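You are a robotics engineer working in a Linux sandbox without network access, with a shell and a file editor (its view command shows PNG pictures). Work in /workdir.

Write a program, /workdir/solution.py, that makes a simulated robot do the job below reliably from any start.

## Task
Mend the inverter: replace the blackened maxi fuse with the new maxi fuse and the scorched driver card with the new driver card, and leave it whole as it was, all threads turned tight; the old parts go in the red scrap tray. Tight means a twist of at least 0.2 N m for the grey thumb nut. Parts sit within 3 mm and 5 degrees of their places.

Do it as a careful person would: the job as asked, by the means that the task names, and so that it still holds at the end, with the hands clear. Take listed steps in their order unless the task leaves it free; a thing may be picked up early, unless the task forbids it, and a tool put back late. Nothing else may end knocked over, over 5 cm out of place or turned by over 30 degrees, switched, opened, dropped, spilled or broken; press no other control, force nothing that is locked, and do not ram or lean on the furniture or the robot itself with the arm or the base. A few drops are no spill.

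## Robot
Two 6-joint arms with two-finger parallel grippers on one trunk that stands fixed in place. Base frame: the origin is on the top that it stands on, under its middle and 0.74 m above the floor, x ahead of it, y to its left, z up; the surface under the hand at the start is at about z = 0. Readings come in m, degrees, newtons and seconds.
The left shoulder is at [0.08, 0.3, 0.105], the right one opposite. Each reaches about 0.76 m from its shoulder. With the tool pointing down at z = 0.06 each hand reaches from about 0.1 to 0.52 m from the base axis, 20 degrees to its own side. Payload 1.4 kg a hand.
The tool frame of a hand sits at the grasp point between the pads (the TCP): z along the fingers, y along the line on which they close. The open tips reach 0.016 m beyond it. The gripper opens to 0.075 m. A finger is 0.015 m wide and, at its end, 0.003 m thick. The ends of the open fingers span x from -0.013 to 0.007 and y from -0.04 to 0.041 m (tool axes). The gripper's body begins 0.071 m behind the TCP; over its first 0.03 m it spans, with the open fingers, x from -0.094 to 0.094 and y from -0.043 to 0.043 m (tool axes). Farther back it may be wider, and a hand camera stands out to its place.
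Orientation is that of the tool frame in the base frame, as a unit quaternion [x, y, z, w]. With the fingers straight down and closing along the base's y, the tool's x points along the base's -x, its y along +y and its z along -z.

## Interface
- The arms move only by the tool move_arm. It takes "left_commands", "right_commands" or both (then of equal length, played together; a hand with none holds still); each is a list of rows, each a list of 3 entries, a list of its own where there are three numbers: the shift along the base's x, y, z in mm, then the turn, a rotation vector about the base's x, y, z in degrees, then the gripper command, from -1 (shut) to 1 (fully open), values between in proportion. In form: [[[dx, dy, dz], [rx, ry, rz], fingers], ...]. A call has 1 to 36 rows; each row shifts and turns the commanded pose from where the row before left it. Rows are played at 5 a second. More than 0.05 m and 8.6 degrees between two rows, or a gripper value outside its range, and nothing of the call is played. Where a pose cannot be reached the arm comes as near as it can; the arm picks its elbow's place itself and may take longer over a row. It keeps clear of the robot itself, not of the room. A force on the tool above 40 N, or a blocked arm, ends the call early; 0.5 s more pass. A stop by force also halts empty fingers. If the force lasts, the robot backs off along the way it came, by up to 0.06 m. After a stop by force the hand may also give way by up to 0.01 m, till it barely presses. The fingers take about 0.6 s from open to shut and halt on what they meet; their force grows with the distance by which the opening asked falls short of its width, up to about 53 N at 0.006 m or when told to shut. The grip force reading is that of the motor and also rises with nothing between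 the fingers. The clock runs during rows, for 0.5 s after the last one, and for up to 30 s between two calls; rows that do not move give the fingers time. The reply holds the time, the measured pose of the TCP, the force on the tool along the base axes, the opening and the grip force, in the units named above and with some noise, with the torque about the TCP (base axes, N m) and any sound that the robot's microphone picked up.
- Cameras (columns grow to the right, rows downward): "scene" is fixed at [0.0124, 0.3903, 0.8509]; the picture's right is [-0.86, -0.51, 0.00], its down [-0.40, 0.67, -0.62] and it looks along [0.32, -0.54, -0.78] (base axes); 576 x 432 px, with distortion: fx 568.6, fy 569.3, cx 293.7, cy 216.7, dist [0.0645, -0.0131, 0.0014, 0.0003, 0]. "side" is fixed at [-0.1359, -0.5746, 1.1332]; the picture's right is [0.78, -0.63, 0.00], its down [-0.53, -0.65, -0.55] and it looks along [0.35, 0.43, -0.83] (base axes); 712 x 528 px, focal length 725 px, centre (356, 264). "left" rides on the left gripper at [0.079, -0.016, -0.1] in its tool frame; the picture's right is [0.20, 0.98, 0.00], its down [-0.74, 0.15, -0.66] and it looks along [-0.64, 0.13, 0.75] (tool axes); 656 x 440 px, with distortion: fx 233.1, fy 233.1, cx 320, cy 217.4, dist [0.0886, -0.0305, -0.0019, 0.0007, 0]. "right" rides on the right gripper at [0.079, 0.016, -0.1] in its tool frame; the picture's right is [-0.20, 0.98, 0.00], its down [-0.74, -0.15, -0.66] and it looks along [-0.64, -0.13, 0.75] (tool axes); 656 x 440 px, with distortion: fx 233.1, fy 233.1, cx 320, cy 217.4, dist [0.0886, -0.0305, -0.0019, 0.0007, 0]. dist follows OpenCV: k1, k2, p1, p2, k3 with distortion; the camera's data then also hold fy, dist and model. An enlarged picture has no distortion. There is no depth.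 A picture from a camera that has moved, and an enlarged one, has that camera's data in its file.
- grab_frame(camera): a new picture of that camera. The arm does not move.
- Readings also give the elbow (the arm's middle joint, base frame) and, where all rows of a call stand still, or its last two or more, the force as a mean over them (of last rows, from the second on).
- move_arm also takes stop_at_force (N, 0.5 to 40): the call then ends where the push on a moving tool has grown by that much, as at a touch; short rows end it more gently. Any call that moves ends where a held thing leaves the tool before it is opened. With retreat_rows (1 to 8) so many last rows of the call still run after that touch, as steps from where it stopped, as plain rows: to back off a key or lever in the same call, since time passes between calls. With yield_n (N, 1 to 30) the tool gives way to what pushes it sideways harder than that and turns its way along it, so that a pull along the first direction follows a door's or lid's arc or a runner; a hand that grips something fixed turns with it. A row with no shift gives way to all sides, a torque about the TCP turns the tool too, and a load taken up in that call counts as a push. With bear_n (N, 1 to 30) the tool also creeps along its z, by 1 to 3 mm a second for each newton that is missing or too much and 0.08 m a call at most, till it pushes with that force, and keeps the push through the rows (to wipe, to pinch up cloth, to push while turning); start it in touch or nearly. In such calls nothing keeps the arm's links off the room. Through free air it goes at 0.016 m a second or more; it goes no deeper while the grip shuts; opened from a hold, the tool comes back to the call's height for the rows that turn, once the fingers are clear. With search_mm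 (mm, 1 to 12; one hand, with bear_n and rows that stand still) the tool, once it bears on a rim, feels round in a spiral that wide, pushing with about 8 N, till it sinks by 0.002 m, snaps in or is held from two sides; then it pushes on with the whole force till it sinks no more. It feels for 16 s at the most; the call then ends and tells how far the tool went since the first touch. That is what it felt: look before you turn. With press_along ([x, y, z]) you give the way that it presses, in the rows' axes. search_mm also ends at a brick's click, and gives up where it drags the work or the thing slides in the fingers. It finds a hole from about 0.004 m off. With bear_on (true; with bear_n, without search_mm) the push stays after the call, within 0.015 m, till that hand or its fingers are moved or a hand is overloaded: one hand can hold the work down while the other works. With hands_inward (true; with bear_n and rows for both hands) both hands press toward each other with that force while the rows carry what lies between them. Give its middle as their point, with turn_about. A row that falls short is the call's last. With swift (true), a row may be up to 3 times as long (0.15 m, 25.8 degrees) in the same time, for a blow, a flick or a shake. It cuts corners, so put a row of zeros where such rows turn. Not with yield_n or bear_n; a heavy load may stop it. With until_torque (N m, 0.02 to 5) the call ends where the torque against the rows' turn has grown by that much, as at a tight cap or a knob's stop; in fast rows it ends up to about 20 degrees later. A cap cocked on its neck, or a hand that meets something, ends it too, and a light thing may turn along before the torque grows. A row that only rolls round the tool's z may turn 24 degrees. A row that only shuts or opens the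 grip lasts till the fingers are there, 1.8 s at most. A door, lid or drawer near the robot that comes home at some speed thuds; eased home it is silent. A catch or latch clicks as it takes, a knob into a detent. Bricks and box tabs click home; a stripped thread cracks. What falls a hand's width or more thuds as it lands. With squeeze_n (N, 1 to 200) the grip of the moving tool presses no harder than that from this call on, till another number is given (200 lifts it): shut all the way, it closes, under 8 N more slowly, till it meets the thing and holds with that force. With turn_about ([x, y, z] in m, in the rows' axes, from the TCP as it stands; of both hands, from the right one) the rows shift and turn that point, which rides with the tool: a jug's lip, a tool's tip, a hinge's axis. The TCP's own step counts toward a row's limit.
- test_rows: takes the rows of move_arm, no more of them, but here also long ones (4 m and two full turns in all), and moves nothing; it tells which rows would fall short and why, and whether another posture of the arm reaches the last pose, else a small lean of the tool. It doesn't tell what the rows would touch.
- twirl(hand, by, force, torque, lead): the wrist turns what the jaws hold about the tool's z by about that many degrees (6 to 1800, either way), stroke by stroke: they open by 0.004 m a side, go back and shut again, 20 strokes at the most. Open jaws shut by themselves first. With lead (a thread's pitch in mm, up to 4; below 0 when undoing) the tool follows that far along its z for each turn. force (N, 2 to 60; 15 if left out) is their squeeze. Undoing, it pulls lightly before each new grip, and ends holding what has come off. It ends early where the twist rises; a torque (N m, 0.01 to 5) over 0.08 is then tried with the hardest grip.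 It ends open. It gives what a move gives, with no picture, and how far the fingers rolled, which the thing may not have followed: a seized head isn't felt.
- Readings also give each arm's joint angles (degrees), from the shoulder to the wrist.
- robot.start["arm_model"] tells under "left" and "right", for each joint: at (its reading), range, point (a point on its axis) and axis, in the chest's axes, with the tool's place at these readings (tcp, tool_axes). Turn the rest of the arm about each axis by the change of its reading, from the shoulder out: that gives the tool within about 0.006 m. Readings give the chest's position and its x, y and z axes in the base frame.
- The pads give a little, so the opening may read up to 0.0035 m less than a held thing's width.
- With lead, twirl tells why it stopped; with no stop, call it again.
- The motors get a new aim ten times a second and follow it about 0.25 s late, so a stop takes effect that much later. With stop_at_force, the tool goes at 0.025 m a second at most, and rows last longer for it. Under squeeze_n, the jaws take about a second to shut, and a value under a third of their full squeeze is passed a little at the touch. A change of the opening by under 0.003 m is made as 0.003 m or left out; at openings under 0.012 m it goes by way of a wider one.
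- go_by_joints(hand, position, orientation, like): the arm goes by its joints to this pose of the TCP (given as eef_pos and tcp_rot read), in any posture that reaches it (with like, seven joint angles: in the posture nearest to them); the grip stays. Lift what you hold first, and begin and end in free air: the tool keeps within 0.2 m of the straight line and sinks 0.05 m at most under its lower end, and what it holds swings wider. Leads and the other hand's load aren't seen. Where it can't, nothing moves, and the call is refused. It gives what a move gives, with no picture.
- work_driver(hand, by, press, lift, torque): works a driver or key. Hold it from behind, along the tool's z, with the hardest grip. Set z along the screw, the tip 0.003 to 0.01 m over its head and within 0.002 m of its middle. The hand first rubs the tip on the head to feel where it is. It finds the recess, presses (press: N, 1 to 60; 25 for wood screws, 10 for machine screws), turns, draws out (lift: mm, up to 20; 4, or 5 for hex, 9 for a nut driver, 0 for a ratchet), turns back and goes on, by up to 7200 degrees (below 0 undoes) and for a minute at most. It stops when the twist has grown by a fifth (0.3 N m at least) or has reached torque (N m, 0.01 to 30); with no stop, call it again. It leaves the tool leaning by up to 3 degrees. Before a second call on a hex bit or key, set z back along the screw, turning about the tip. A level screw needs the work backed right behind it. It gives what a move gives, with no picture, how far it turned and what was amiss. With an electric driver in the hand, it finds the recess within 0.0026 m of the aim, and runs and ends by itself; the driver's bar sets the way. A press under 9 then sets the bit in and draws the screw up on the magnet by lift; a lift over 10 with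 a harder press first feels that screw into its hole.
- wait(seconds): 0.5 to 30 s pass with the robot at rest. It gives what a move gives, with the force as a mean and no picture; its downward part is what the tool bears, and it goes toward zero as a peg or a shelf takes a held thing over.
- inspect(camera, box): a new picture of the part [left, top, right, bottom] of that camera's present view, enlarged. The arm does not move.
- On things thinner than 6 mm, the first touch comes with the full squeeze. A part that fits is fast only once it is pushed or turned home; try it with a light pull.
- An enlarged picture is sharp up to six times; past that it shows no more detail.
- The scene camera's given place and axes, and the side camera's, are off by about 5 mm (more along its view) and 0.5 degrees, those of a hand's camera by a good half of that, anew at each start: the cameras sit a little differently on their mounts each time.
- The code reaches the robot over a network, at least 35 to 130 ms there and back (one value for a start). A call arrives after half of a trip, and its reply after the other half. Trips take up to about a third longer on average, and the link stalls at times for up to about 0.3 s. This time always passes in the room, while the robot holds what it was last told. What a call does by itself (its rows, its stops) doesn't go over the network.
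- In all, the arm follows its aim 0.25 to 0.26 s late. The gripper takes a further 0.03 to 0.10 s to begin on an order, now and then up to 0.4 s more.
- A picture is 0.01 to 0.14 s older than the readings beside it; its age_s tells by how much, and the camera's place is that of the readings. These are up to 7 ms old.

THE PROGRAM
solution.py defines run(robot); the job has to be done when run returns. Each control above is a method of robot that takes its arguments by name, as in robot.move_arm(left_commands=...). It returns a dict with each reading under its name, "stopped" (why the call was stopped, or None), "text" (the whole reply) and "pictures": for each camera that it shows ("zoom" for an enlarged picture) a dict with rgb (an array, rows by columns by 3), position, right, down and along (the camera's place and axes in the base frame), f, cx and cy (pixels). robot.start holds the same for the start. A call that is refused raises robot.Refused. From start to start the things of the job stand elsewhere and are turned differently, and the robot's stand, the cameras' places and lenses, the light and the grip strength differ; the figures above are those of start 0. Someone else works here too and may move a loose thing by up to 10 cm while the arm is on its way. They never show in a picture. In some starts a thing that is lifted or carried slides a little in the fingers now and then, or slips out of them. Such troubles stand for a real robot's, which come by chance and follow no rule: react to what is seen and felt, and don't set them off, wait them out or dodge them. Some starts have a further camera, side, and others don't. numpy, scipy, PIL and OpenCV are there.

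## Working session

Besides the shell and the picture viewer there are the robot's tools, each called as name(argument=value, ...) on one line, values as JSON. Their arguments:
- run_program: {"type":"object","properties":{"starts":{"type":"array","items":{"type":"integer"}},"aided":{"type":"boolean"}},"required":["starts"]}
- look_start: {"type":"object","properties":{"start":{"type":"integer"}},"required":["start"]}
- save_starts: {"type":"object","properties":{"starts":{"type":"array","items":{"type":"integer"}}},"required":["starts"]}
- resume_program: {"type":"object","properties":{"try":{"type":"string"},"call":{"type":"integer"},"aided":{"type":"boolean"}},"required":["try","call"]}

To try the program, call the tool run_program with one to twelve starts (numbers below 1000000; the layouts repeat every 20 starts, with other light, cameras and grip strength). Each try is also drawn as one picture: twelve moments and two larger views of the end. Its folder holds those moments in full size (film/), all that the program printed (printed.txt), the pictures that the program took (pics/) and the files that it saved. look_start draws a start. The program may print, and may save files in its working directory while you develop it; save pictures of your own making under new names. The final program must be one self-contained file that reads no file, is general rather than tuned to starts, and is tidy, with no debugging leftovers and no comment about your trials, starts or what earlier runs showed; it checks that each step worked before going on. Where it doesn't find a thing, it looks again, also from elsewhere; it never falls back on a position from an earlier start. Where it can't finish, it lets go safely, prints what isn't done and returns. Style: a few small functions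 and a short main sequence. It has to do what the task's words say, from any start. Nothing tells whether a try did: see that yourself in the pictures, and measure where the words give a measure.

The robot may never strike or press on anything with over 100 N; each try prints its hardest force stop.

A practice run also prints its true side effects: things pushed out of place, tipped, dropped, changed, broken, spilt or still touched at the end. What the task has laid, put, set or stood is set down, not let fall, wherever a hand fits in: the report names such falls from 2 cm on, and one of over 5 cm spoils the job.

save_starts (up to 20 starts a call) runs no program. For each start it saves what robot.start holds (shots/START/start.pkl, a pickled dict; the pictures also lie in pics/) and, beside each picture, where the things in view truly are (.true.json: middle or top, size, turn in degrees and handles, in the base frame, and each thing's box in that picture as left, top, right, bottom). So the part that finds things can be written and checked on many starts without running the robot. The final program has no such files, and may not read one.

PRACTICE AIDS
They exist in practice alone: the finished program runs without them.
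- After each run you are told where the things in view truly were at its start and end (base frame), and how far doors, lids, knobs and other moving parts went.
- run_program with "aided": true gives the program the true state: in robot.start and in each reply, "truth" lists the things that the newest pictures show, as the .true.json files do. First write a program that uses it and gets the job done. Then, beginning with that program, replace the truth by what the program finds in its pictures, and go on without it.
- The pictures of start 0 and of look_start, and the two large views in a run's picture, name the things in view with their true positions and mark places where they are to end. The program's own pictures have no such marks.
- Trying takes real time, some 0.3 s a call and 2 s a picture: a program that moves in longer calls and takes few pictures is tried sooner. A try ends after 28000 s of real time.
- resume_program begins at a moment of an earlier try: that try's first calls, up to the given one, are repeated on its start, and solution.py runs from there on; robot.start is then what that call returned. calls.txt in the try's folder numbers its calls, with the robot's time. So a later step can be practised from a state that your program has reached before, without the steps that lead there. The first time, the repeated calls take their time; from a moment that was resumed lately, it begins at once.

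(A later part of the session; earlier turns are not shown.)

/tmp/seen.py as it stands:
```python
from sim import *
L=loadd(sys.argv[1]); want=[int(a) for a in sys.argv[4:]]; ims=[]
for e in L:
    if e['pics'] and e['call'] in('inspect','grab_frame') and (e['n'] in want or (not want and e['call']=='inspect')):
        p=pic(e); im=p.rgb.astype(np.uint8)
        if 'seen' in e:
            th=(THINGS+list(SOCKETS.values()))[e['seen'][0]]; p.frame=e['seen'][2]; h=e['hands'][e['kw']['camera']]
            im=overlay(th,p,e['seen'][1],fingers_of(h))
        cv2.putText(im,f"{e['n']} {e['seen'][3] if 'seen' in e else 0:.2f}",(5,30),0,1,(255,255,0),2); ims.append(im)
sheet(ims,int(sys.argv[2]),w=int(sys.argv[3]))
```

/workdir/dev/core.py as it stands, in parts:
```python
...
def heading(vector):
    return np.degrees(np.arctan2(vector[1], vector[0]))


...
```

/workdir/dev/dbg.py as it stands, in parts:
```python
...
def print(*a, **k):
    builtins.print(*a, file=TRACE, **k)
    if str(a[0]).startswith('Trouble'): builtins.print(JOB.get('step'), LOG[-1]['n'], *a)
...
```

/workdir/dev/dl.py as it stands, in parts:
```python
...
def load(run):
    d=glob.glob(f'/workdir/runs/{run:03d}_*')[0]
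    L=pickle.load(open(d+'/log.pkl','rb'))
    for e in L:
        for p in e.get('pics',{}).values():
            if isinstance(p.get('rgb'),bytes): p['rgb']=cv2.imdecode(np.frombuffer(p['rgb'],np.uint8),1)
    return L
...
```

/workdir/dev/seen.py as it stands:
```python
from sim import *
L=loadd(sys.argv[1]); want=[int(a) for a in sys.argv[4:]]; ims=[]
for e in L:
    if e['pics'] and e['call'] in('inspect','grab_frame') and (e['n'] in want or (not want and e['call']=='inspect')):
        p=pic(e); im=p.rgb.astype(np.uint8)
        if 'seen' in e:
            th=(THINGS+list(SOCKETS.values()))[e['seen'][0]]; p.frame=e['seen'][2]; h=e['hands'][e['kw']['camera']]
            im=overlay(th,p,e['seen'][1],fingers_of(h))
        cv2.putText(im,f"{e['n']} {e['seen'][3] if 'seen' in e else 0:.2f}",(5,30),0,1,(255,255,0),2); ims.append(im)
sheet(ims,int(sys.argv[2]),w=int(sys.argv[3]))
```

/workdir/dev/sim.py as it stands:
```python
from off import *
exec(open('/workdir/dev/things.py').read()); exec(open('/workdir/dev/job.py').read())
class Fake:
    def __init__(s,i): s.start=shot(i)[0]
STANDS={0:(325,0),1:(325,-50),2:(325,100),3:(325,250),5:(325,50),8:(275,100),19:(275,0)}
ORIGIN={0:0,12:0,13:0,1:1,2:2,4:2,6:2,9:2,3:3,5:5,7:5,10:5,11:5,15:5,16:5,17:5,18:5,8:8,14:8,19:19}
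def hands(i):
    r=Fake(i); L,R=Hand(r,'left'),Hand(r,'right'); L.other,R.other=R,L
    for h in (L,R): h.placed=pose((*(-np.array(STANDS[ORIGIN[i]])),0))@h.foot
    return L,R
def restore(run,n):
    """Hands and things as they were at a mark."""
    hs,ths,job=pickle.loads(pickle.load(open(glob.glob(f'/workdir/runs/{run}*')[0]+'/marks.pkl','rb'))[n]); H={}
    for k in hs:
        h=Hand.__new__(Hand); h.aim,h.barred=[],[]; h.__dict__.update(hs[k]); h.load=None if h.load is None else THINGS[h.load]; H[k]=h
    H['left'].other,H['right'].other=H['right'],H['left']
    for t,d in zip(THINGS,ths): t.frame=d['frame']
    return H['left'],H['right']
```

```bash
cd /workdir && export PYTHONPATH=$PYTHONPATH:/workdir/dev && cut -c1-200 runs/027_start19/trace.txt | head -200; python3 dev/seen.py 027_start19 4 400
```

```text
resumed 026_start19/marks.pkl 744 miss 0.57 time 1109.2 1109.2
==== mark 749 step 11 put the guard back t=1109
chose gap 6.0 cost 0.2 33.5 yaw -90 pitch 10 [137.7 245.2  39.5] (13.5,)
751 travel l p[137.2 245.6  70. ] e[-0.5  0.4  0.5][-0.1 -0.1 -0.1] F [-0.2  0.9  2.7] lag [ 0.5  1.2  0.4 -0.6  0.7  0.7] w 33.9 0.1
752 fix l 160 [-0.  -0.1  0.6  0.2  0.  -0. ]
753 seen guard 0.83 [137.4 245.9  27.7  -0.2  -0.5   0.3] change [-0.2  0.6 -4.3] [-0.2 -0.5  0.3]
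754 glide l p[136.8 245.6  54.6] e[-0.6 -0.2  1.4][ 0.1  0.  -0.1] F [-1.2  0.8  2.6] lag [ 0.2  1.   0.7 -0.9  0.5  0.6] w 33.9 0.2
755 settle True l p[137.7 246.   54. ] e[0.2 0.2 0.8][ 0.2 -0.1 -0.1] F [-6.3  0.5 -1.9] lag [-0.3  1.1 -1.  -0.4  0.4  0.6] w 33.9 0.0
756 glide l p[136.  246.2  34.5] e[-1.4  0.4 -0.7][0.2 0.1 0.1] F [-0.4 -0.1  2.3] lag [-0.4  1.2  0.2 -0.4 -0.8  0.4] w 33.9 0.0
757 jaws 0 l p[137.7 245.9  34.4] F [-1.9 -0.3  4.2] lag [-0.4  1.2  0.2 -0.  -0.8  0.4] w 12.8 54.0
760 travel l p[ -0.4  -0.3 101.4] e[-0.7 -0.3 -2.3][0.4 0.3 0. ] F [ 2.4 -6.2  2.2] lag [-0.5 -1.3  0.7 -0.6  0.6  0.4] w 12.8 54.0
761 fix l 153 [ 0.2 -0.5 -0.5 -0.   0.2 -0.2]
762 seen guard 0.74 [-0.9 -0.2 95.1  0.6  0.6  0.2] change [ 0.4 -0.2 -0. ] [0.1 0.4 0. ]
764 settle True l p[  0.1   1.  104. ] e[0.2 0.8 0.3][-0.2 -0.4 -0.3] F [ 3.4 -5.2  2.9] lag [-0.5 -1.3  0.5 -0.6  0.5 -0.6] w 12.8 53.9
765 glide l p[-0.3 -0.5 95.5] e[-0.2 -0.7  0.8][-0.1  0.2  0. ] F [-0.3 -0.4  1.7] lag [-0.2  0.8  0.8 -0.8 -0.3  0.5] w 12.8 53.9
766 fix l 145 [-0.2 -0.2 -0.2 -0.1 -0.   0.1]
767 seen guard 0.78 [-0.4 -0.9 88.9 -0.2  0.1 -0. ] change [ 0.1 -0.  -0.1] [-0. -0.  0.]
772 settle True l p[-0.1  0.2 94.5] e[ 0.1 -0.1 -0.3][ 0.1 -0.2 -0.1] F [ 3.6 -3.3  1.9] lag [ 0.4 -0.8  0.7 -0.4  0.5 -0.5] w 12.8 54.1
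773 glide l p[-1.  -0.1 82. ] e[-0.8 -0.3  2.2][-0.1  0.2 -0.1] F [-1.  -1.3  4.3] lag [-0.2  1.   1.1 -1.1 -0.4  0.6] w 12.8 54.0
774 push [-0. -0. -5.] l p[-1.9 -0.4 81.4] F [0.6 1.1 8.9] lag [-0.   2.2  1.6 -0.7 -1.   0.4] w 12.8 53.8
774 on [-1.8 -0.6 -0.4 -0.   0.2 -0.3] l p[-1.9 -0.4 81.4] F [0.6 1.1 8.9] lag [-0.   2.2  1.6 -0.7 -1.   0.4] w 12.8 53.8
776 jaws 31 l p[-1.6 -0.8 82. ] F [1.4 0.3 1.4] lag [ 0.   0.1  0.1 -0.2  0.1  0.1] w 31.0 0.0
777 glide l p[  1.1  -3.6 148.3] e[ 2.8 -2.8  0.3][-1.2 -0.8  0. ] F [-5.1  3.8 -3. ] lag [-0.5  1.4 -1.5  2.1 -0.4 -0.7] w 31.0 0.0
==== mark 777 step 12 put the cover back t=1146
chose gap 6.0 cost 0.3 36 yaw -90 pitch 15 [-16.2 246.5  82. ] (16,)
779 travel l p[-17.5 247.7 110.6] e[-1.3  1.2 -1.4][ 0.2  0.2 -0. ] F [1.7 1.  2.6] lag [ 0.5  1.   0.2 -0.5  0.5  0.3] w 36.0 0.1
780 fix l 172 [-1.   0.1  0.1  0.1  0.3  0.2]
781 seen cover 0.82 [-16.8 246.1  82.5   0.   -0.3   0.5] change [-0.4 -0.4  0.5] [ 0.  -0.3  0.5]
782 glide l p[-17.5 246.7 100.6] e[-0.9  0.6  0. ][-0.   0.1  0.1] F [ 3.6 -1.6  2.3] lag [-0.3 -0.6  0.6 -0.7 -0.6  0.6] w 36.0 0.1
784 settle True l p[-17.  245.9  99.8] e[-0.4 -0.3 -0.7][-0.3  0.3  0.4] F [-4.3 -1.3 -3. ] lag [-0.4  0.9 -1.1 -0.4 -0.3  0.4] w 36.0 0.0
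785 glide l p[-17.6 247.   81.8] e[-1.   0.9 -0.8][-0.   0.3  0.2] F [0.6 2.2 1.7] lag [ 0.5  0.8  0.6 -0.7  0.7 -0.6] w 36.0 0.0
786 jaws 0 l p[-16.5 247.1  81.4] F [2.1 0.8 5.8] lag [ 0.5  0.8  0.5 -0.4  0.6 -0.4] w 15.7 53.4
789 travel l p[ -2.1   1.8 158.7] e[ -2.4   0.8 -10.2][ 1.4  1.  -0.1] F [ 4.3 -6.2  1.6] lag [-0.6 -1.5 -0.6 -0.2 -0.4  0.4] w 15.7 54.1
790 fix l 20 [-0.1  0.4 -0.4 -0.1  0.   0.1]
791 seen cover 0.81 [ -2.3   0.7 159.6   1.5   1.   -0.3] change [ 0.   0.  -0.3] [ 0.1  0.  -0.2]
797 settle True l p[  0.5   1.1 168.3] e[ 0.3  0.1 -0.8][-0.  -0.1  0. ] F [-0.5 -2.1 -4.8] lag [-0.6 -1.6 -1.9 -0.3 -0.5  0.5] w 15.7 53.6
798 glide l p[ -0.9   1.7 112.1] e[-1.1  0.7 -4. ][0.1 0.1 0.1] F [ 5.9 -5.6  0.3] lag [ 0.2 -1.5 -0.4  0.2 -0.7  0.4] w 15.7 54.1
799 fix l 83 [ 0.8 -0.1 -0.2 -0.1  0.1 -0.1]
800 seen cover 0.80 [ -1.4   2.  113.1  -0.1  -0.3   0.4] change [0.  0.2 0.1] [-0.3 -0.4  0.2]
807 settle False l p[ -0.6   1.4 114.4] e[-1.1  0.8 -1.6][ 0.3  0.3 -0.2] F [-5.2  5.  -5.8] lag [-0.5  0.7 -2.1  1.2 -0.9 -0.9] w 15.7 54.5
808 glide l p[  0.    0.8 103.5] e[-0.4  0.2  2.5][-0.1  0.1  0. ] F [ 2.6 -3.2  4.6] lag [-0.2 -0.4  1.  -1.   0.5  0.6] w 15.7 54.1
809 push [-0. -0. -5.] l p[ -0.2   1.7 102.2] F [ 2.1 -3.2 10.8] lag [-0.1  2.2  1.3  1.3  0.2  0.1] w 15.7 54.4
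809 on [-0.6  1.1 -0.8  0.2 -0.1 -0. ] l p[ -0.2   1.7 102.2] F [ 2.1 -3.2 10.8] lag [-0.1  2.2  1.3  1.3  0.2  0.1] w 15.7 54.4
811 jaws 34 l p[  0.3   0.9 103.3] F [-1.1  1.2 -1.2] lag [-0.   0.1 -0.3  0.3 -0.  -0. ] w 33.6 0.1
812 glide l p[  2.8  -2.5 151.7] e[ 2.5 -3.3  3.7][-1.3 -1.  -0.2] F [-5.6  4.7 -3.8] lag [-0.5  1.3 -1.8  2.5 -0.4 -0.6] w 33.6 0.0
==== mark 812 step 13 screw a nut on t=1191
chose gap 6.0 cost 0.0 44 yaw -32 pitch 15 [115.4  84.8  27.7] (25.8,)
814 travel l p[114.6  86.   59.3] e[-0.8  1.2  1.5][ 0.  -0.1  0.2] F [0.1 0.2 2.4] lag [ 0.3  1.2  0.4 -0.7  0.4  0.5] w 43.8 0.1
815 fix l 119 [-0.1  0.8  0.9 -0.  -0.2 -0.1]
816 seen nut 0.60 [115.   85.   27.2  -0.7   3.9 -31.9] change [-2.4  1.3  2.2] [0.4 3.9 0.1]
817 glide l p[111.5  86.7  46.6] e[-1.4  0.6 -1.3][-0.  0.  0.] F [1.6 0.5 2.3] lag [ 0.3  1.  -0.  -0.1 -0.7 -0. ] w 43.8 0.1
820 settle True l p[112.7  85.7  47.6] e[-0.3 -0.5 -0.3][-0.5 -0.   0.1] F [-1.4 -0.6 -2.2] lag [-0.3 -0.7 -1.5 -0.2 -0.3  0.1] w 43.8 0.1
821 glide l p[112.1  86.3  31. ] e[-0.8  0.2  1.1][-0.3 -0.1  0. ] F [0.8 0.1 2. ] lag [ 0.3  1.2  0.3 -0.4  0.7 -0.5] w 43.8 0.0
822 jaws 0 l p[112.4  86.5  30.8] F [ 1.3 -0.3  4.2] lag [ 0.3  1.2  0.2 -0.2  0.5 -0.5] w 24.6 54.1
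==== mark 822 start_thread t=1204
825 travel l p[-54.5  88.9 126.9] e[-1.5  0.6 -0.8][ 0.   0.2 -0.2] F [1.6 1.  2.6] lag [ 0.3  1.   0.4 -0.6  0.7  0.5] w 24.6 53.7
826 fix l 290 [ 0.2  0.2 -2.2  0.2 -0.1  0. ]
827 seen nut 0.63 [-53.3  87.4 124.8   0.2   4.5 -53.4] change [-0.8  0.2 -0.5] [ 2.3  3.5 -1. ]
829 fix l 174 [-1.2 -0.3  0.6  0.4  0.  -0.2]
830 glide l p[-53.2  83.8 115.4] e[-0.5 -0.  -0.7][0.2 0.  0.1] F [0.9 0.5 2.3] lag [ 0.2  0.7  0.6 -0.6  0.5  0.3] w 24.6 54.0
832 settle True l p[-52.6  83.8 115.5] e[ 0.  -0.  -0.6][ 0.1 -0.   0.2] F [-1.2  0.5 -2. ] lag [-0.3 -0.8 -0.6 -0.5  0.6  0.4] w 24.6 53.7
833 glide l p[-53.4  82.9 109.6] e[-0.8 -0.9  2.5][-0.5  0.   0.3] F [ 1.5 -4.1  4.2] lag [-0.4 -0.6  0.9 -0.8  0.  -0.9] w 24.6 54.5
834 push [-0. -0. -4.] l p[-53.6  83.2 109.3] F [ 0.4 -1.7 10. ] lag [-0.3  1.6  1.4 -0.8 -0.4 -0.6] w 24.6 54.1
837 push [0. 0. 6.] l p[-47.6  88.4 109.2] F [-0.2  0.9 -8.1] lag [-0.1 -2.1 -1.6  0.6 -0.   0.2] w 24.6 54.0
839 jaws 44 l p[-47.5  88.3 108.9] F [-0.4 -0.3  0.1] lag [-0.  -0.  -0.1  0.2 -0.1 -0. ] w 43.8 0.0
==== mark 839 tighten t=1232
842 settle True l p[-51.4  83.3 105.6] e[ 0.7 -1.  -0.2][-0.3  0.2  0.2] F [-1.1 -0.5 -4.8] lag [-0.6 -1.4 -0.8  0.4 -0.5  0.2] w 43.8 0.2
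843 jaws 24 l p[-52.8  84.6 106.1] F [ 0.5 -2.2  0. ] lag [-0.6 -1.3 -0.8 -0.1 -0.2  0.1] w 25.2 15.2
844 twist 0.14 l p[-50.5  87.1 104.9] F [-2.4  3.8 -0.6] lag [ 0.3  0.7 -0.7  0.3  0.6 -1.5] w 25.2 15.4
846 jaws 44 l p[-50.4  87.  104.9] F [ 1.3 -0.1  0.5] lag [-0.1 -0.   0.   0.  -0.1  0.2] w 44.1 0.1
849 settle True l p[-52.9  84.7 106.3] e[-0.8  0.5  1.2][-0.5 -0.1  0.4] F [ 0.1  0.  -2.2] lag [-0.7 -0.9 -1.1  0.5 -0.4  0.1] w 44.1 0.1
850 jaws 24 l p[-53.2  85.1 106.7] F [-1.1  0.6  1.4] lag [-0.7 -1.  -1.   0.2 -0.3 -0. ] w 25.2 15.8
851 twist 0.26 l p[-50.4  86.8 105.4] F [-2.8  3.4  0. ] lag [ 0.3  1.  -1.1  0.5  0.7 -1.7] w 25.2 16.0
853 jaws 44 l p[-50.3  87.  105.5] F [-0.4  0.1  0.4] lag [ 0.  -0.1  0.1 -0.2  0.   0.3] w 44.1 0.1
854 settle True l p[-53.1  86.7 103.8] e[-0.4 -0.4 -0.7][ 0.1  0.1 -0.3] F [-0.7  3.6 -0.5] lag [ 0.3  0.7 -0.8  0.7  0.7  0.8] w 44.1 0.0
855 jaws 20 l p[-52.9  86.9 103.7] F [-1.9  4.8  0.1] lag [ 0.2  0.7 -0.8  0.6  0.4  0.5] w 24.6 52.5
856 twist 0.09 l p[-52.9  87.1 103.8] F [ 2.  -3.4  0.3] lag [-0.5 -1.1 -0.  -0.6 -0.8 -1.1] w 24.6 52.4
857 twist 0.17 l p[-52.8  87.1 103.7] F [ 2.6 -2.1  3.2] lag [-0.6 -1.   0.7 -0.6 -1.  -1.4] w 24.6 53.0
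858 twist 0.11 l p[-53.   87.2 103.7] F [ 2.  -2.   2.2] lag [-0.5 -1.1  0.8 -0.7 -0.8 -1.1] w 24.6 53.2
859 twist 0.09 l p[-53.1  86.9 103.7] F [ 2.  -2.3  1.4] lag [-0.5 -0.9  0.5 -0.4 -0.7 -1.1] w 24.6 53.2
860 twist 0.06 l p[-52.8  87.4 103.8] F [ 0.3 -1.2 -1.7] lag [-0.4 -1.  -0.7 -0.1 -0.7 -1.1] w 24.6 53.0
861 twist 0.12 l p[-52.7  86.9 103.9] F [ 1.5 -1.2 -1.2] lag [-0.5 -0.9 -0.8 -0.4 -0.7 -1.4] w 24.6 52.8
862 twist 0.02 l p[-52.4  87.4 104. ] F [-0.7 -2.1 -0.3] lag [-0.4 -0.9 -0.7  0.5 -0.6 -0.8] w 24.6 52.9
863 twist 0.06 l p[-52.4  87.6 104.1] F [ 0.7 -2.6 -1.2] lag [-0.4 -0.9 -0.7  0.6 -0.7 -1. ] w 24.6 52.7
864 twist 0.08 l p[-52.4  87.6 104.1] F [-0.3 -2.1 -1.9] lag [-0.4 -0.9 -0.7  0.4 -0.7 -1.1] w 24.6 52.3
865 twist 0.06 l p[-52.4  87.5 104.2] F [-0.4 -2.2 -1.3] lag [-0.5 -1.  -0.7  0.3 -0.7 -1. ] w 24.6 52.7
866 twist 0.09 l p[-52.   87.7 104.2] F [ 0.8 -3.1 -0.7] lag [-0.6 -0.9 -0.7  0.6 -0.9 -1.1] w 24.6 52.6
867 twist 0.08 l p[-52.2  87.5 104.2] F [ 0.3 -1.8 -0.8] lag [-0.5 -0.9 -0.7  0.6 -0.8 -1.1] w 24.6 52.1
868 twist 0.12 l p[-51.8  87.6 104.2] F [ 0.6 -1.4 -0.7] lag [-0.6 -0.9 -0.7  0.7 -1.1 -1.3] w 24.6 52.6
869 twist 0.03 l p[-51.9  87.5 104.2] F [-2.2 -3.2 -1.6] lag [-0.6 -0.8 -0.7  0.7 -0.9 -0.9] w 24.6 52.9
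870 twist -0.02 l p[-51.9  87.4 104.2] F [-1.5 -1.2 -0.6] lag [-0.5 -0.2 -0.8  0.7 -0.8 -0.6] w 24.6 52.9
871 twist 0.09 l p[-51.6  87.9 103.8] F [-3.9  0.6 -0.1] lag [-0.6  0.8 -0.8  0.7 -1.  -0.9] w 24.6 52.9
872 twist 0.04 l p[-51.7  87.7 103.8] F [-4.2  2.8 -0.3] lag [-0.6  0.8 -0.8  0.8 -0.9 -0.7] w 24.6 52.3
873 twist 0.09 l p[-51.6  87.5 103.8] F [-5.5  0.7 -0.8] lag [-0.6  0.9 -1.   0.9 -1.  -0.8] w 24.6 52.5
874 twist 0.08 l p[-51.6  87.8 103.7] F [-4.1  1.1 -0.3] lag [-0.7  0.8 -0.9  0.8 -1.1 -0.8] w 24.6 52.8
875 twist 0.07 l p[-51.8  87.6 103.6] F [-5.1  2.   0.2] lag [-0.6  0.9 -0.9  0.9 -0.9 -0.8] w 24.6 52.5
876 twist 0.13 l p[-51.8  87.7 103.6] F [-4.9  2.2  0.5] lag [-0.6  0.9 -1.   0.9 -1.  -1.1] w 24.6 52.4
877 twist 0.08 l p[-51.5  87.8 103.6] F [-5.9  1.8 -0.5] lag [-0.7  0.8 -0.8  0.8 -1.  -0.8] w 24.6 52.5
878 twist 0.07 l p[-51.6  87.6 103.6] F [-4.8  1.9  0.2] lag [-0.6  0.8 -0.9  0.8 -0.9 -0.8] w 24.6 52.5
879 twist 0.11 l p[-51.5  87.7 103.6] F [-4.1  1.6 -0.5] lag [-0.6  0.9 -0.9  0.9 -0.9 -1. ] w 24.6 52.6
880 twist -0.02 l p[-51.2  87.6 103.4] F [-5.1  1.7 -0.7] lag [-0.5  0.8 -0.9  0.8 -0.7 -0.3] w 24.6 52.4
881 twist 0.13 l p[-51.2  87.6 103.4] F [-2.4  1.8  0.1] lag [-0.6  0.9 -1.   1.  -0.9 -1. ] w 24.6 52.4
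882 twist 0.11 l p[-51.2  87.7 103.6] F [-4.3  1.6 -0.7] lag [-0.6  0.9 -1.   1.  -0.8 -0.9] w 24.6 52.3
883 twist 0.14 l p[-51.2  87.6 103.5] F [-4.5  2.8  1.1] lag [-0.5  0.9 -1.   0.9 -0.8 -1.1] w 24.6 53.0
884 twist 0.11 l p[-51.1  87.7 103.5] F [-3.6  1.6  0.1] lag [-0.5  0.9 -1.   1.  -0.7 -0.9] w 24.6 52.5
885 twist 0.05 l p[-51.   87.6 103.5] F [-4.5  2.9  0.1] lag [-0.5  0.7 -0.8  0.8 -0.7 -0.8] w 24.6 52.7
886 twist 0.11 l p[-51.   87.5 103.5] F [-4.5  3.2 -0.7] lag [-0.5  0.8 -0.9  0.9 -0.7 -1.1] w 24.6 52.4
887 twist 0.18 l p[-50.8  87.6 103.4] F [-3.9  2.7  0.5] lag [-0.5  0.9 -1.   1.  -0.7 -1.2] w 24.6 52.7
888 twist 0.22 l p[-51.   87.6 103.5] F [-4.2  1.9  0.9] lag [-0.5  1.  -1.1  1.1 -0.7 -1.3] w 24.6 52.7
889 twist 0.22 l p[-50.9  87.8 103.6] F [-3.6  2.  -0.8] lag [-0.5  1.  -1.   1.  -0.8 -1.4] w 24.6 52.0
890 twist 0.18 l p[-50.7  87.9 103.6] F [-2.9  1.9 -0.5] lag [-0.6  1.  -1.1  1.1 -0.8 -1.1] w 24.6 52.8
891 twist 0.14 l p[-50.8  87.6 103.5] F [-3.   2.3  0.3] lag [-0.5  0.8 -0.8  0.8 -0.7 -1.2] w 24.6 52.4
892 twist 0.13 l p[-50.8  87.7 103.5] F [-3.9  1.5 -1. ] lag [-0.5  0.8 -0.9  0.9 -0.6 -1.1] w 24.6 52.0
893 twist 0.20 l p[-50.7  87.8 103.5] F [-3.8  2.7  0.7] lag [-0.5  0.9 -1.   1.  -0.7 -1.3] w 24.6 52.5
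894 twist 0.25 l p[-50.5  87.7 103.5] F [-4.6  2.   0.1] lag [-0.5  1.1 -1.2  1.2 -0.7 -1.3] w 24.6 52.5
895 twist 0.18 l p[-50.7  87.7 103.3] F [-3.   1.6  0.4] lag [-0.5  0.9 -1.1  1.  -0.6 -1.2] w 24.6 52.8
896 twist 0.23 l p[-50.7  87.7 103.2] F [-3.6  2.6 -0.5] lag [-0.5  1.  -1.2  1.1 -0.7 -1.3] w 24.6 52.3
897 twist 0.27 l p[-50.7  87.7 103.2] F [-3.7  2.6 -1.1] lag [-0.5  1.1 -1.2  1.2 -0.7 -1.4] w 24.6 52.1
898 twist 0.28 l p[-50.6  87.7 103.2] F [-3.4  2.9  0.4] lag [-0.5  1.2 -1.3  1.3 -0.7 -1.3] w 24.6 52.9
899 twist 0.17 l p[-50.5  87.7 103.2] F [-5.3  2.  -0.4] lag [-0.5  1.  -1.2  1.1 -0.6 -0.9] w 24.6 52.8
900 twist 0.24 l p[-50.5  87.7 103.1] F [-5.5  2.3  0.4] lag [-0.5  1.1 -1.3  1.2 -0.6 -1.2] w 24.6 52.4
901 twist 0.11 l p[-50.4  87.4 103.5] F [-6.2  3.4  0.5] lag [-0.4  0.9 -1.   0.9 -0.5 -0.9] w 24.6 53.2
902 twist 0.24 l p[-50.2  87.6 103.6] F [-4.8  2.6 -0.9] lag [-0.5  1.  -1.1  1.  -0.6 -1.3] w 24.6 52.4
903 twist 0.30 l p[-50.3  87.6 103.5] F [-3.2  3.1 -0.3] lag [-0.5  1.1 -1.2  1.2 -0.6 -1.5] w 24.6 52.6
904 twist 0.21 l p[-50.4  87.5 103.5] F [-3.3  1.6 -0.9] lag [-0.4  1.1 -1.1  1.  -0.4 -1.1] w 24.6 52.5
905 twist 0.22 l p[-50.3  87.7 103.4] F [-4.6  1.7  0.4] lag [-0.5  1.1 -1.2  1.1  0.7 -1.1] w 24.6 52.8
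906 twist 0.23 l p[-50.1  87.8 103.4] F [-5.2  1.5  0.3] lag [-0.5  1.1 -1.2  1.1  0.7 -1.2] w 24.6 52.2
907 twist 0.14 l p[-50.2  87.8 103.3] F [-5.9  3.   0.2] lag [-0.4  1.  -1.1  0.9  0.4 -0.9] w 24.6 52.4
908 twist 0.13 l p[-50.1  87.8 103.3] F [-5.   2.   0.7] lag [-0.5  1.  -1.1  0.9  0.6 -0.8] w 24.6 52.5
909 twist 0.19 l p[-50.   87.8 103.3] F [-4.9  2.9  0.1] lag [-0.4  1.  -1.2  1.   0.7 -1. ] w 24.6 52.9
910 twist 0.21 l p[-50.   87.8 103.3] F [-4.9  3.  -0.8] lag [-0.5  1.1 -1.2  1.   0.7 -1.1] w 24.6 53.2
911 twist 0.18 l p[-49.9  87.5 103.2] F [-3.9  2.  -0.6] lag [-0.4  1.  -1.1  1.   0.8 -1.1] w 24.6 52.8
912 twist 0.22 l p[-50.1  87.5 103.2] F [-4.4  3.2 -0.1] lag [-0.5  1.  -1.2  1.   0.7 -1.2] w 24.6 52.5
913 twist 0.19 l p[-50.   87.6 103.2] F [-4.6  2.7 -0.4] lag [-0.3  1.1 -1.2  1.   0.9 -1. ] w 24.6 52.3
914 twist 0.18 l p[-50.4  87.5 103.2] F [-4.5  5.   0.1] lag [ 0.2  1.1 -1.2  0.9  0.8 -0.9] w 24.6 52.3
915 twist 0.18 l p[-50.5  87.6 103.3] F [-3.5  4.  -0.4] lag [ 0.3  1.  -1.1  0.8  0.8 -1.1] w 24.6 52.8
916 twist 0.15 l p[-50.5  87.5 103.2] F [-2.3  3.4  0.8] lag [ 0.3  1.  -1.2  0.8  0.8 -0.8] w 24.6 52.2
917 twist 0.13 l p[-50.6  87.6 103.4] F [-4.6  3.4 -0.7] lag [ 0.1  1.  -1.1  0.7  0.8 -0.9] w 24.6 52.5
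918 twist 0.15 l p[-50.8  87.5 103.4] F [-5.1  3.4 -0.1] lag [-0.1  1.  -1.1  0.7  0.9 -1. ] w 24.6 52.7
919 twist 0.11 l p[-50.8  87.7 103.4] F [-4.   4.1 -0.7] lag [-0.1  1.  -1.2  0.6  0.9 -0.7] w 24.6 52.5
920 twist 0.07 l p[-50.6  87.8 103.3] F [-4.5  4.  -0.1] lag [-0.   1.  -1.1  0.6  0.8 -0.6] w 24.6 52.8
Trouble: a nut does not come tight.
923 jaws 39 l p[-50.6  87.7 103.5] F [-0.2 -0.1 -0.7] lag [ 0.2  0.1 -0.   0.1  0.2  0. ] w 38.6 0.2
924 glide l p[-49.6  87.2 136. ] e[ 1.  -0.5 -2. ][ 0.   0.1 -0. ] F [-0.7 -0.7 -3.6] lag [-0.2 -1.1 -0.8  0.8 -0.5 -0.4] w 38.6 0.0
==== mark 924 tighten t=1344
926 settle True l p[-52.8  84.6 104.6] e[-0.7  0.4 -1.2][0.  0.5 0.1] F [-2.3  1.5 -3.3] lag [-0.5 -0.5 -0.9  0.5 -0.4  0.3] w 38.6 0.2
927 jaws 24 l p[-52.8  84.7 104.6] F [-0.6  0.1  0.4] lag [-0.5 -0.5 -0.8  0.4 -0.3  0.3] w 25.2 16.1
928 twist 0.10 l p[-50.5  87.2 103.7] F [-4.3  2.7 -0.2] lag [ 0.3  0.6 -1.   0.5  0.5 -1.1] w 25.2 15.9
930 jaws 44 l p[-50.4  87.1 103.7] F [-0.8  0.7  0.7] lag [-0.   0.  -0.1  0.1 -0.1  0.2] w 44.1 0.0
933 settle True l p[-50.8  84.2 104.7] e[ 1.3 -0.1 -0.4][-0.2  0.3  0.5] F [-0.1 -0.5 -4.2] lag [-0.3 -1.3 -0.9  0.4 -0.4  0.2] w 44.1 0.1
934 jaws 24 l p[-52.1  85.4 105. ] F [-0.6  0.6 -0.3] lag [-0.3 -1.1 -1.1  0.1 -0.1  0.3] w 25.2 15.8
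935 twist 0.15 l p[-51.1  87.  104.1] F [-3.9  2.5 -0.9] lag [ 0.2  0.8 -1.   0.4  0.6 -1.3] w 25.2 15.9
937 jaws 44 l p[-51.   87.  104.1] F [ 0.5  0.2 -0.6] lag [ 0.  -0.1  0.1 -0.1 -0.1  0.2] w 44.1 0.1
940 settle True l p[-51.7  84.3 104.4] e[ 0.4  0.  -0.1][-0.4  0.2  0.4] F [-1.1  0.1 -4.7] lag [-0.3 -1.2 -0.9  0.5 -0.3  0. ] w 44.1 0.0
941 jaws 24 l p[-52.4  85.2 105. ] F [ 0.5 -1.8 -0.4] lag [-0.2 -1.3 -0.7 -0.  -0.   0.1] w 25.2 15.7
942 twist 0.14 l p[-50.7  86.7 103.9] F [-3.4  3.4  0.6] lag [ 0.2  0.8 -0.8  0.3  0.5 -1.4] w 25.2 15.3
944 jaws 44 l p[-50.5  87.  103.9] F [-0.3  1.1 -0.9] lag [ 0.1  0.1 -0.1  0.   0.   0.2] w 44.4 0.0
946 settle True l p[-52.6  84.5 102.4] e[-0.5  0.2 -1.5][-0.1  0.6  0. ] F [-0.4 -1.3 -3.3] lag [-0.5 -1.  -0.8  0.4 -0.3  0.3] w 44.4 0.0
947 jaws 24 l p[-53.1  85.2 102.5] F [-2.3 -1.  -0.2] lag [-0.5 -1.  -0.8  0.2 -0.2  0.1] w 25.2 20.5
948 twist 0.11 l p[-50.2  87.  101.8] F [-2.7  3.  -0.3] lag [ 0.3  0.5 -0.8  0.4  0.5 -1.4] w 25.2 20.7
950 jaws 44 l p[-49.9  87.  101.8] F [ 0.   1.3 -0.4] lag [ 0.1 -0.  -0.  -0.   0.1  0.4] w 44.4 0.1
953 settle True l p[-52.   84.9 102.7] e[ 0.1  0.6 -0.6][-0.1  0.3  0.3] F [-0.4  0.2 -2.9] lag [-0.5 -0.9 -1.1  0.6 -0.3  0.1] w 44.4 0.0
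954 jaws 24 l p[-52.3  85.1 102.7] F [-0.8 -2.5  0.5] lag [-0.4 -0.9 -1.1  0.4 -0.2  0.3] w 25.2 20.1
955 twist 0.06 l p[-50.6  86.6 102.1] F [-3.7  4.8 -0.2] lag [ 0.3  0.3 -0.8 -0.   0.6 -1.3] w 25.2 20.1
957 jaws 44 l p[-50.6  86.8 102.1] F [-0.5  1.3 -1.1] lag [ 0.1 -0.  -0.  -0.1  0.1  0.2] w 44.1 0.0
959 settle True l p[-52.6  84.5 101.5] e[-0.5  0.3 -1.1][-0.   0.5 -0.1] F [ 0.2 -0.8 -2.2] lag [-0.4 -0.8 -1.   0.6 -0.4  0.3] w 44.1 0.0
960 jaws 24 l p[-52.9  85.3 101.7] F [-1.9 -0.1 -0.8] lag [-0.4 -0.9 -0.9  0.2 -0.2  0.3] w 25.2 16.3
961 twist 0.09 l p[-50.5  86.8 101. ] F [-3.7  4.6  0.4] lag [ 0.1  0.3 -0.7  0.1  0.4 -1.5] w 25.2 15.5
963 jaws 44 l p[-50.1  86.8 101. ] F [0.2 0.7 0. ] lag [ 0.2 -0.  -0.   0.   0.1  0.3] w 44.4 0.1
965 settle True l p[-52.   84.  100.6] e[ 0.1 -0.3 -1.5][0.1 0.4 0.1] F [-0.9  0.4 -3.2] lag [-0.5 -1.1 -0.7  0.4 -0.5  0.2] w 44.4 0.0
966 jaws 24 l p[-52.6  84.7 101. ] F [-0.1 -1.3 -0.5] lag [-0.4 -1.2 -0.5  0.1 -0.2  0.2] w 25.2 16.1
967 twist 0.25 l p[-51.1  87.3 100.5] F [-4.1  4.3 -0.1] lag [ 0.4  0.7 -0.8  0.4  0.8 -2. ] w 25.2 18.8
969 jaws 44 l p[-50.9  87.2 100.5] F [-0.6  0.5 -0.5] lag [ 0.1 -0.1  0.1 -0.1  0.1  0.2] w 44.1 0.0
970 settle True l p[-52.2  86.8 101.8] e[ 0.6 -0.3  0.3][ 0.3  0.2 -0.5] F [-0.5  4.3 -0.7] lag [ 0.4  0.5 -0.2  0.3  0.7  1.1] w 44.1 0.1
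971 jaws 20 l p[-52.1  86.8 101.8] F [-0.1  2.9 -0.1] lag [ 0.4  0.5 -0.2  0.3  0.5  0.6] w 24.6 52.8
972 twist 0.35 l p[-52.5  86.6 101.8] F [ 1.6 -4.5  2. ] lag [-0.1 -1.1  1.1 -0.9 -1.  -2.4] w 24.6 52.5
973 twist 0.51 l p[-52.5  86.8 101.8] F [ 0.6 -4.1  2.8] lag [-0.4 -1.3  1.2 -1.  -1.2 -3.2] w 24.6 52.7
975 jaws 44 l p[-52.3  86.7 101.8] F [-1.2  0.2  0. ] lag [-0.2 -0.  -0.   0.1 -0.2  0.1] w 43.5 0.1
976 glide l p[-50.1  84.1 135.4] e[ 2.2 -2.7 -2.6][-0.5 -0.5 -0. ] F [-2.5  1.7 -4.1] lag [-0.4  0.7 -1.2  1.9 -0.6 -0.6] w 43.5 0.0
==== mark 976 end t=1434
done 976 1433.5
```

View /tmp/m.png

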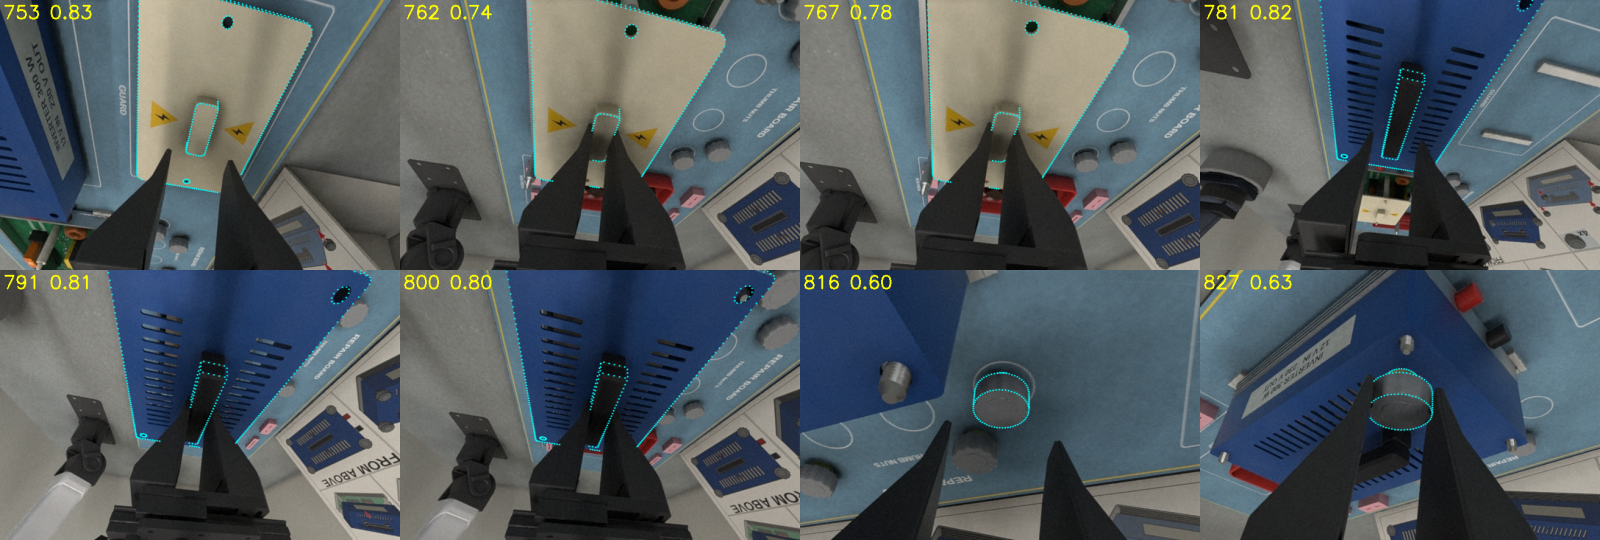

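```bash
cd /workdir && export PYTHONPATH=$PYTHONPATH:/workdir/dev && python3 - <<'E'
from sim import *
L=pickle.load(open('runs/027_start19/log.pkl','rb'))
for k,e in enumerate(L[:-1]):
    if e['call']=='move_arm' and (832<=e['n']<=858 or e['n']>=925):
        t=[x for x in e.get('truth',[]) if 'nut' in x['name'] and abs(x['centre'][0]-.224)<.01 and x['centre'][1]>.07]
        h=L[k+1]['hands']['left']
        print(e['n'],len(e['kw']['left_commands']),'t%.1f'%e['time'],'yaw %.1f'%(heading(h['true'][:3,1])-90),'z %.1f'%h['true'][2,3],'w %.1f'%h['width'],e['left_finger_force'],'T',e['left_ft_torque'],'lag5 %.1f'%(h['command']-h['q'])[5],[(x['centre'][2],x['yaw'],x.get('tilt')) for x in t])
print([x for x in L[-1]['truth'] if 'nut' in x['name']][:1])
E
```

```text
832 3 t1216.5 yaw 58.1 z 115.5 w 24.6 53.7 T [0.0, 0.12, -0.05] lag5 -1.1 [(0.1, -14.0, 0)]
833 7 t1218.5 yaw 58.1 z 109.6 w 24.6 54.5 T [0.29, 0.1, 0.12] lag5 -0.6 [(0.094, -14.0, 0)]
834 3 t1219.8 yaw 58.1 z 109.3 w 24.6 54.1 T [0.12, -0.04, 0.05] lag5 -226.2 [(0.094, -15.0, 0)]
835 35 t1227.4 yaw -164.1 z 108.1 w 24.6 53.7 T [-0.03, 0.05, 0.06] lag5 -0.0 [(0.094, 123.0, 0)]
836 2 t1228.5 yaw -164.2 z 108.3 w 24.6 54.4 T [-0.12, 0.09, 0.02] lag5 0.2 [(0.094, 123.0, 0)]
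837 3 t1229.7 yaw -164.0 z 109.2 w 24.6 54.0 T [-0.27, -0.16, 0.01] lag5 -0.0 [(0.094, 123.0, 0)]
838 2 t1230.7 yaw -164.0 z 109.0 w 24.6 54.8 T [-0.04, 0.02, -0.05] lag5 0.0 [(0.094, 123.0, 0)]
839 1 t1231.7 yaw -164.0 z 108.9 w 43.8 0.0 T [0.02, -0.07, 0.01] lag5 225.9 [(0.094, 123.0, 0)]
840 13 t1235.0 yaw 57.5 z 103.0 w 43.8 0.0 T [-0.03, -0.09, -0.08] lag5 0.6 [(0.094, 123.0, 0)]
841 3 t1236.3 yaw 58.0 z 103.3 w 43.8 0.0 T [-0.01, -0.09, -0.01] lag5 0.3 [(0.094, 123.0, 0)]
842 3 t1237.5 yaw 58.1 z 105.6 w 43.8 0.2 T [0.0, -0.05, -0.04] lag5 0.2 [(0.094, 123.0, 0)]
843 1 t1238.7 yaw 58.2 z 106.1 w 25.2 15.2 T [0.07, 0.09, -0.05] lag5 -225.9 [(0.094, 123.0, 0)]
844 13 t1242.1 yaw -163.7 z 104.9 w 25.2 15.4 T [0.08, 0.01, 0.07] lag5 -0.0 [(0.093, -99.0, 0)]
845 2 t1243.2 yaw -163.8 z 104.9 w 25.2 15.5 T [0.09, 0.1, -0.04] lag5 0.2 [(0.093, -99.0, 0)]
846 1 t1244.2 yaw -163.8 z 104.9 w 44.1 0.1 T [0.0, 0.02, -0.05] lag5 225.1 [(0.093, -99.0, 0)]
847 13 t1247.4 yaw 57.5 z 101.8 w 44.1 0.0 T [-0.01, -0.09, -0.09] lag5 0.6 [(0.093, -99.0, 0)]
848 3 t1248.6 yaw 58.1 z 102.0 w 44.1 0.1 T [0.0, -0.06, -0.04] lag5 0.1 [(0.093, -99.0, 0)]
849 3 t1249.9 yaw 58.3 z 106.3 w 44.1 0.1 T [-0.02, -0.04, -0.05] lag5 0.1 [(0.093, -99.0, 0)]
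850 1 t1250.9 yaw 58.4 z 106.7 w 25.2 15.8 T [-0.08, -0.08, -0.07] lag5 -226.2 [(0.093, -99.0, 0)]
851 13 t1254.1 yaw -163.4 z 105.4 w 25.2 16.0 T [0.05, 0.07, 0.08] lag5 -0.0 [(0.092, 40.0, 0)]
852 2 t1255.2 yaw -163.7 z 105.5 w 25.2 15.7 T [0.13, 0.1, -0.04] lag5 0.4 [(0.092, 39.0, 0)]
853 1 t1256.2 yaw -163.7 z 105.5 w 44.1 0.1 T [0.0, 0.03, -0.04] lag5 133.5 [(0.092, 39.0, 0)]
854 9 t1258.6 yaw -32.5 z 103.8 w 44.1 0.0 T [-0.03, 0.03, -0.06] lag5 0.8 [(0.092, 39.0, 0)]
855 1 t1260.2 yaw -32.1 z 103.7 w 24.6 52.5 T [-0.16, 0.05, -0.04] lag5 -3.0 [(0.092, 39.0, 0)]
856 3 t1261.5 yaw -33.7 z 103.8 w 24.6 52.4 T [-0.2, 0.06, 0.09] lag5 -3.1 [(0.092, 38.0, 0)]
857 3 t1262.7 yaw -35.4 z 103.7 w 24.6 53.0 T [-0.3, 0.18, 0.07] lag5 -3.4 [(0.092, 36.0, 0)]
858 3 t1263.9 yaw -37.7 z 103.7 w 24.6 53.2 T [-0.16, 0.11, 0.11] lag5 -3.1 [(0.092, 34.0, 0)]
925 13 t1347.4 yaw 57.5 z 103.8 w 38.6 0.1 T [-0.02, -0.05, -0.08] lag5 0.6 [(0.092, -85.0, 0)]
926 3 t1348.6 yaw 58.0 z 104.6 w 38.6 0.2 T [0.0, -0.06, -0.01] lag5 0.3 [(0.092, -85.0, 0)]
927 1 t1349.9 yaw 58.0 z 104.6 w 25.2 16.1 T [-0.08, -0.11, 0.01] lag5 -225.6 [(0.092, -85.0, 0)]
928 13 t1353.1 yaw -164.0 z 103.7 w 25.2 15.9 T [0.14, 0.05, 0.09] lag5 -0.0 [(0.091, 52.0, 0)]
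929 2 t1354.2 yaw -164.2 z 103.7 w 25.2 15.9 T [0.11, 0.02, -0.03] lag5 0.2 [(0.091, 52.0, 0)]
930 1 t1355.2 yaw -164.3 z 103.7 w 44.1 0.0 T [0.03, 0.01, -0.03] lag5 225.5 [(0.091, 52.0, 0)]
931 13 t1358.4 yaw 57.5 z 102.9 w 44.1 0.0 T [-0.06, -0.06, -0.05] lag5 0.6 [(0.091, 52.0, 0)]
932 3 t1359.6 yaw 58.0 z 103.3 w 44.1 0.0 T [-0.01, -0.01, -0.03] lag5 0.3 [(0.091, 52.0, 0)]
933 3 t1360.8 yaw 58.3 z 104.7 w 44.1 0.1 T [0.0, -0.04, -0.03] lag5 0.2 [(0.091, 52.0, 0)]
934 1 t1361.9 yaw 58.4 z 105.0 w 25.2 15.8 T [0.12, 0.13, -0.03] lag5 -225.7 [(0.091, 52.0, 0)]
935 13 t1365.2 yaw -163.9 z 104.1 w 25.2 15.9 T [0.15, 0.06, 0.1] lag5 -0.0 [(0.091, -171.0, 0)]
936 2 t1366.2 yaw -164.1 z 104.1 w 25.2 15.6 T [0.06, 0.04, 0.0] lag5 0.1 [(0.091, -171.0, 0)]
937 1 t1367.2 yaw -164.1 z 104.1 w 44.1 0.1 T [0.0, 0.0, 0.01] lag5 225.2 [(0.091, -171.0, 0)]
938 13 t1370.5 yaw 57.4 z 102.2 w 44.1 0.1 T [-0.05, -0.08, -0.05] lag5 0.6 [(0.091, -171.0, 0)]
939 3 t1371.8 yaw 58.2 z 102.5 w 44.1 0.2 T [-0.02, -0.08, 0.0] lag5 -0.1 [(0.091, -171.0, 0)]
940 3 t1373.0 yaw 58.2 z 104.4 w 44.1 0.0 T [-0.02, -0.07, 0.0] lag5 0.0 [(0.091, -171.0, 0)]
941 1 t1374.0 yaw 58.3 z 105.0 w 25.2 15.7 T [0.1, 0.09, -0.05] lag5 -225.6 [(0.091, -171.0, 0)]
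942 13 t1377.2 yaw -163.9 z 103.9 w 25.2 15.3 T [0.07, 0.06, 0.08] lag5 -0.0 [(0.09, -33.0, 0)]
943 2 t1378.3 yaw -164.0 z 103.9 w 25.2 15.6 T [0.11, 0.04, -0.04] lag5 0.1 [(0.09, -33.0, 0)]
944 1 t1379.3 yaw -164.0 z 103.9 w 44.4 0.0 T [-0.02, 0.01, 0.02] lag5 225.2 [(0.09, -33.0, 0)]
945 13 t1382.5 yaw 57.4 z 102.1 w 44.4 0.1 T [-0.06, -0.08, -0.1] lag5 0.6 [(0.09, -33.0, 0)]
946 3 t1383.7 yaw 57.9 z 102.4 w 44.4 0.0 T [-0.01, -0.02, -0.03] lag5 0.3 [(0.09, -33.0, 0)]
947 1 t1384.8 yaw 58.0 z 102.5 w 25.2 20.5 T [0.08, 0.0, 0.01] lag5 -225.6 [(0.09, -33.0, 0)]
948 13 t1388.0 yaw -163.8 z 101.8 w 25.2 20.7 T [0.11, 0.06, 0.05] lag5 -0.0 [(0.089, 105.0, 0)]
949 2 t1389.0 yaw -164.1 z 101.8 w 25.2 20.4 T [0.04, 0.06, -0.03] lag5 0.4 [(0.089, 105.0, 0)]
950 1 t1390.0 yaw -164.1 z 101.8 w 44.4 0.1 T [0.0, -0.01, 0.0] lag5 225.4 [(0.089, 105.0, 0)]
951 13 t1393.3 yaw 57.4 z 101.2 w 44.4 0.0 T [-0.04, -0.08, -0.02] lag5 0.6 [(0.089, 105.0, 0)]
952 3 t1394.5 yaw 57.8 z 101.7 w 44.4 0.1 T [-0.06, -0.08, -0.05] lag5 0.2 [(0.089, 105.0, 0)]
953 3 t1395.8 yaw 58.2 z 102.7 w 44.4 0.0 T [0.01, -0.05, -0.04] lag5 0.1 [(0.089, 105.0, 0)]
954 1 t1396.8 yaw 58.2 z 102.7 w 25.2 20.1 T [0.12, 0.0, -0.01] lag5 -225.5 [(0.09, 105.0, 0)]
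955 13 t1400.0 yaw -163.9 z 102.1 w 25.2 20.1 T [0.09, 0.01, 0.09] lag5 0.0 [(0.089, -116.0, 0)]
956 2 t1401.0 yaw -164.0 z 102.1 w 25.2 19.7 T [-0.17, -0.1, -0.04] lag5 0.2 [(0.089, -116.0, 0)]
957 1 t1402.1 yaw -164.0 z 102.1 w 44.1 0.0 T [0.02, 0.02, 0.0] lag5 225.3 [(0.089, -116.0, 0)]
958 13 t1405.3 yaw 57.4 z 100.9 w 44.1 0.0 T [0.0, -0.05, -0.08] lag5 0.6 [(0.089, -116.0, 0)]
959 3 t1406.5 yaw 57.8 z 101.5 w 44.1 0.0 T [-0.03, -0.05, -0.02] lag5 0.3 [(0.089, -116.0, 0)]
960 1 t1407.5 yaw 57.8 z 101.7 w 25.2 16.3 T [0.08, 0.04, -0.02] lag5 -225.4 [(0.089, -116.0, 0)]
961 13 t1410.8 yaw -163.9 z 101.0 w 25.2 15.5 T [0.02, 0.07, 0.07] lag5 0.0 [(0.088, 24.0, 0)]
962 2 t1411.8 yaw -164.1 z 101.0 w 25.2 15.9 T [0.06, 0.08, -0.01] lag5 0.4 [(0.088, 24.0, 0)]
963 1 t1412.8 yaw -164.1 z 101.0 w 44.4 0.1 T [0.0, -0.01, -0.08] lag5 225.2 [(0.088, 24.0, 0)]
964 13 t1416.0 yaw 57.5 z 99.9 w 44.4 0.1 T [-0.01, -0.07, -0.01] lag5 0.6 [(0.088, 24.0, 0)]
965 3 t1417.2 yaw 57.9 z 100.6 w 44.4 0.0 T [0.0, -0.07, -0.05] lag5 0.2 [(0.088, 24.0, 0)]
966 1 t1418.3 yaw 58.0 z 101.0 w 25.2 16.1 T [0.08, 0.07, -0.11] lag5 -225.6 [(0.088, 24.0, 0)]
967 13 t1421.6 yaw -163.1 z 100.5 w 25.2 18.8 T [-0.12, 0.0, 0.24] lag5 0.0 [(0.088, -42.0, 0)]
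968 2 t1422.7 yaw -163.2 z 100.5 w 25.2 17.9 T [-0.12, -0.06, 0.0] lag5 0.2 [(0.088, -42.0, 0)]
969 1 t1423.7 yaw -163.2 z 100.5 w 44.1 0.0 T [0.05, 0.0, -0.05] lag5 133.2 [(0.088, -42.0, 0)]
970 9 t1426.1 yaw -32.6 z 101.8 w 44.1 0.1 T [-0.03, 0.01, -0.05] lag5 1.1 [(0.088, -42.0, 0)]
971 1 t1427.8 yaw -32.1 z 101.8 w 24.6 52.8 T [-0.07, -0.05, -0.08] lag5 -2.9 [(0.088, -42.0, 0)]
972 3 t1429.0 yaw -32.3 z 101.8 w 24.6 52.5 T [0.1, -0.03, 0.36] lag5 -4.4 [(0.088, -42.0, 0)]
973 3 t1430.2 yaw -33.5 z 101.8 w 24.6 52.7 T [0.24, -0.2, 0.5] lag5 0.0 [(0.088, -43.0, 0)]
974 2 t1431.2 yaw -33.6 z 101.8 w 24.6 52.1 T [0.01, 0.0, 0.01] lag5 0.1 [(0.088, -43.0, 0)]
975 1 t1432.3 yaw -33.6 z 101.8 w 43.5 0.1 T [0.0, -0.01, -0.01] lag5 -0.8 [(0.088, -43.0, 0)]
[{'name': 'grey thumb nut', 'centre': [0.224, 0.087, 0.088], 'size': [0.026, 0.026, 0.017], 'yaw': -43.0, 'tilt': 0, 'foot_top_z': [0.08, 0.097]}]
```

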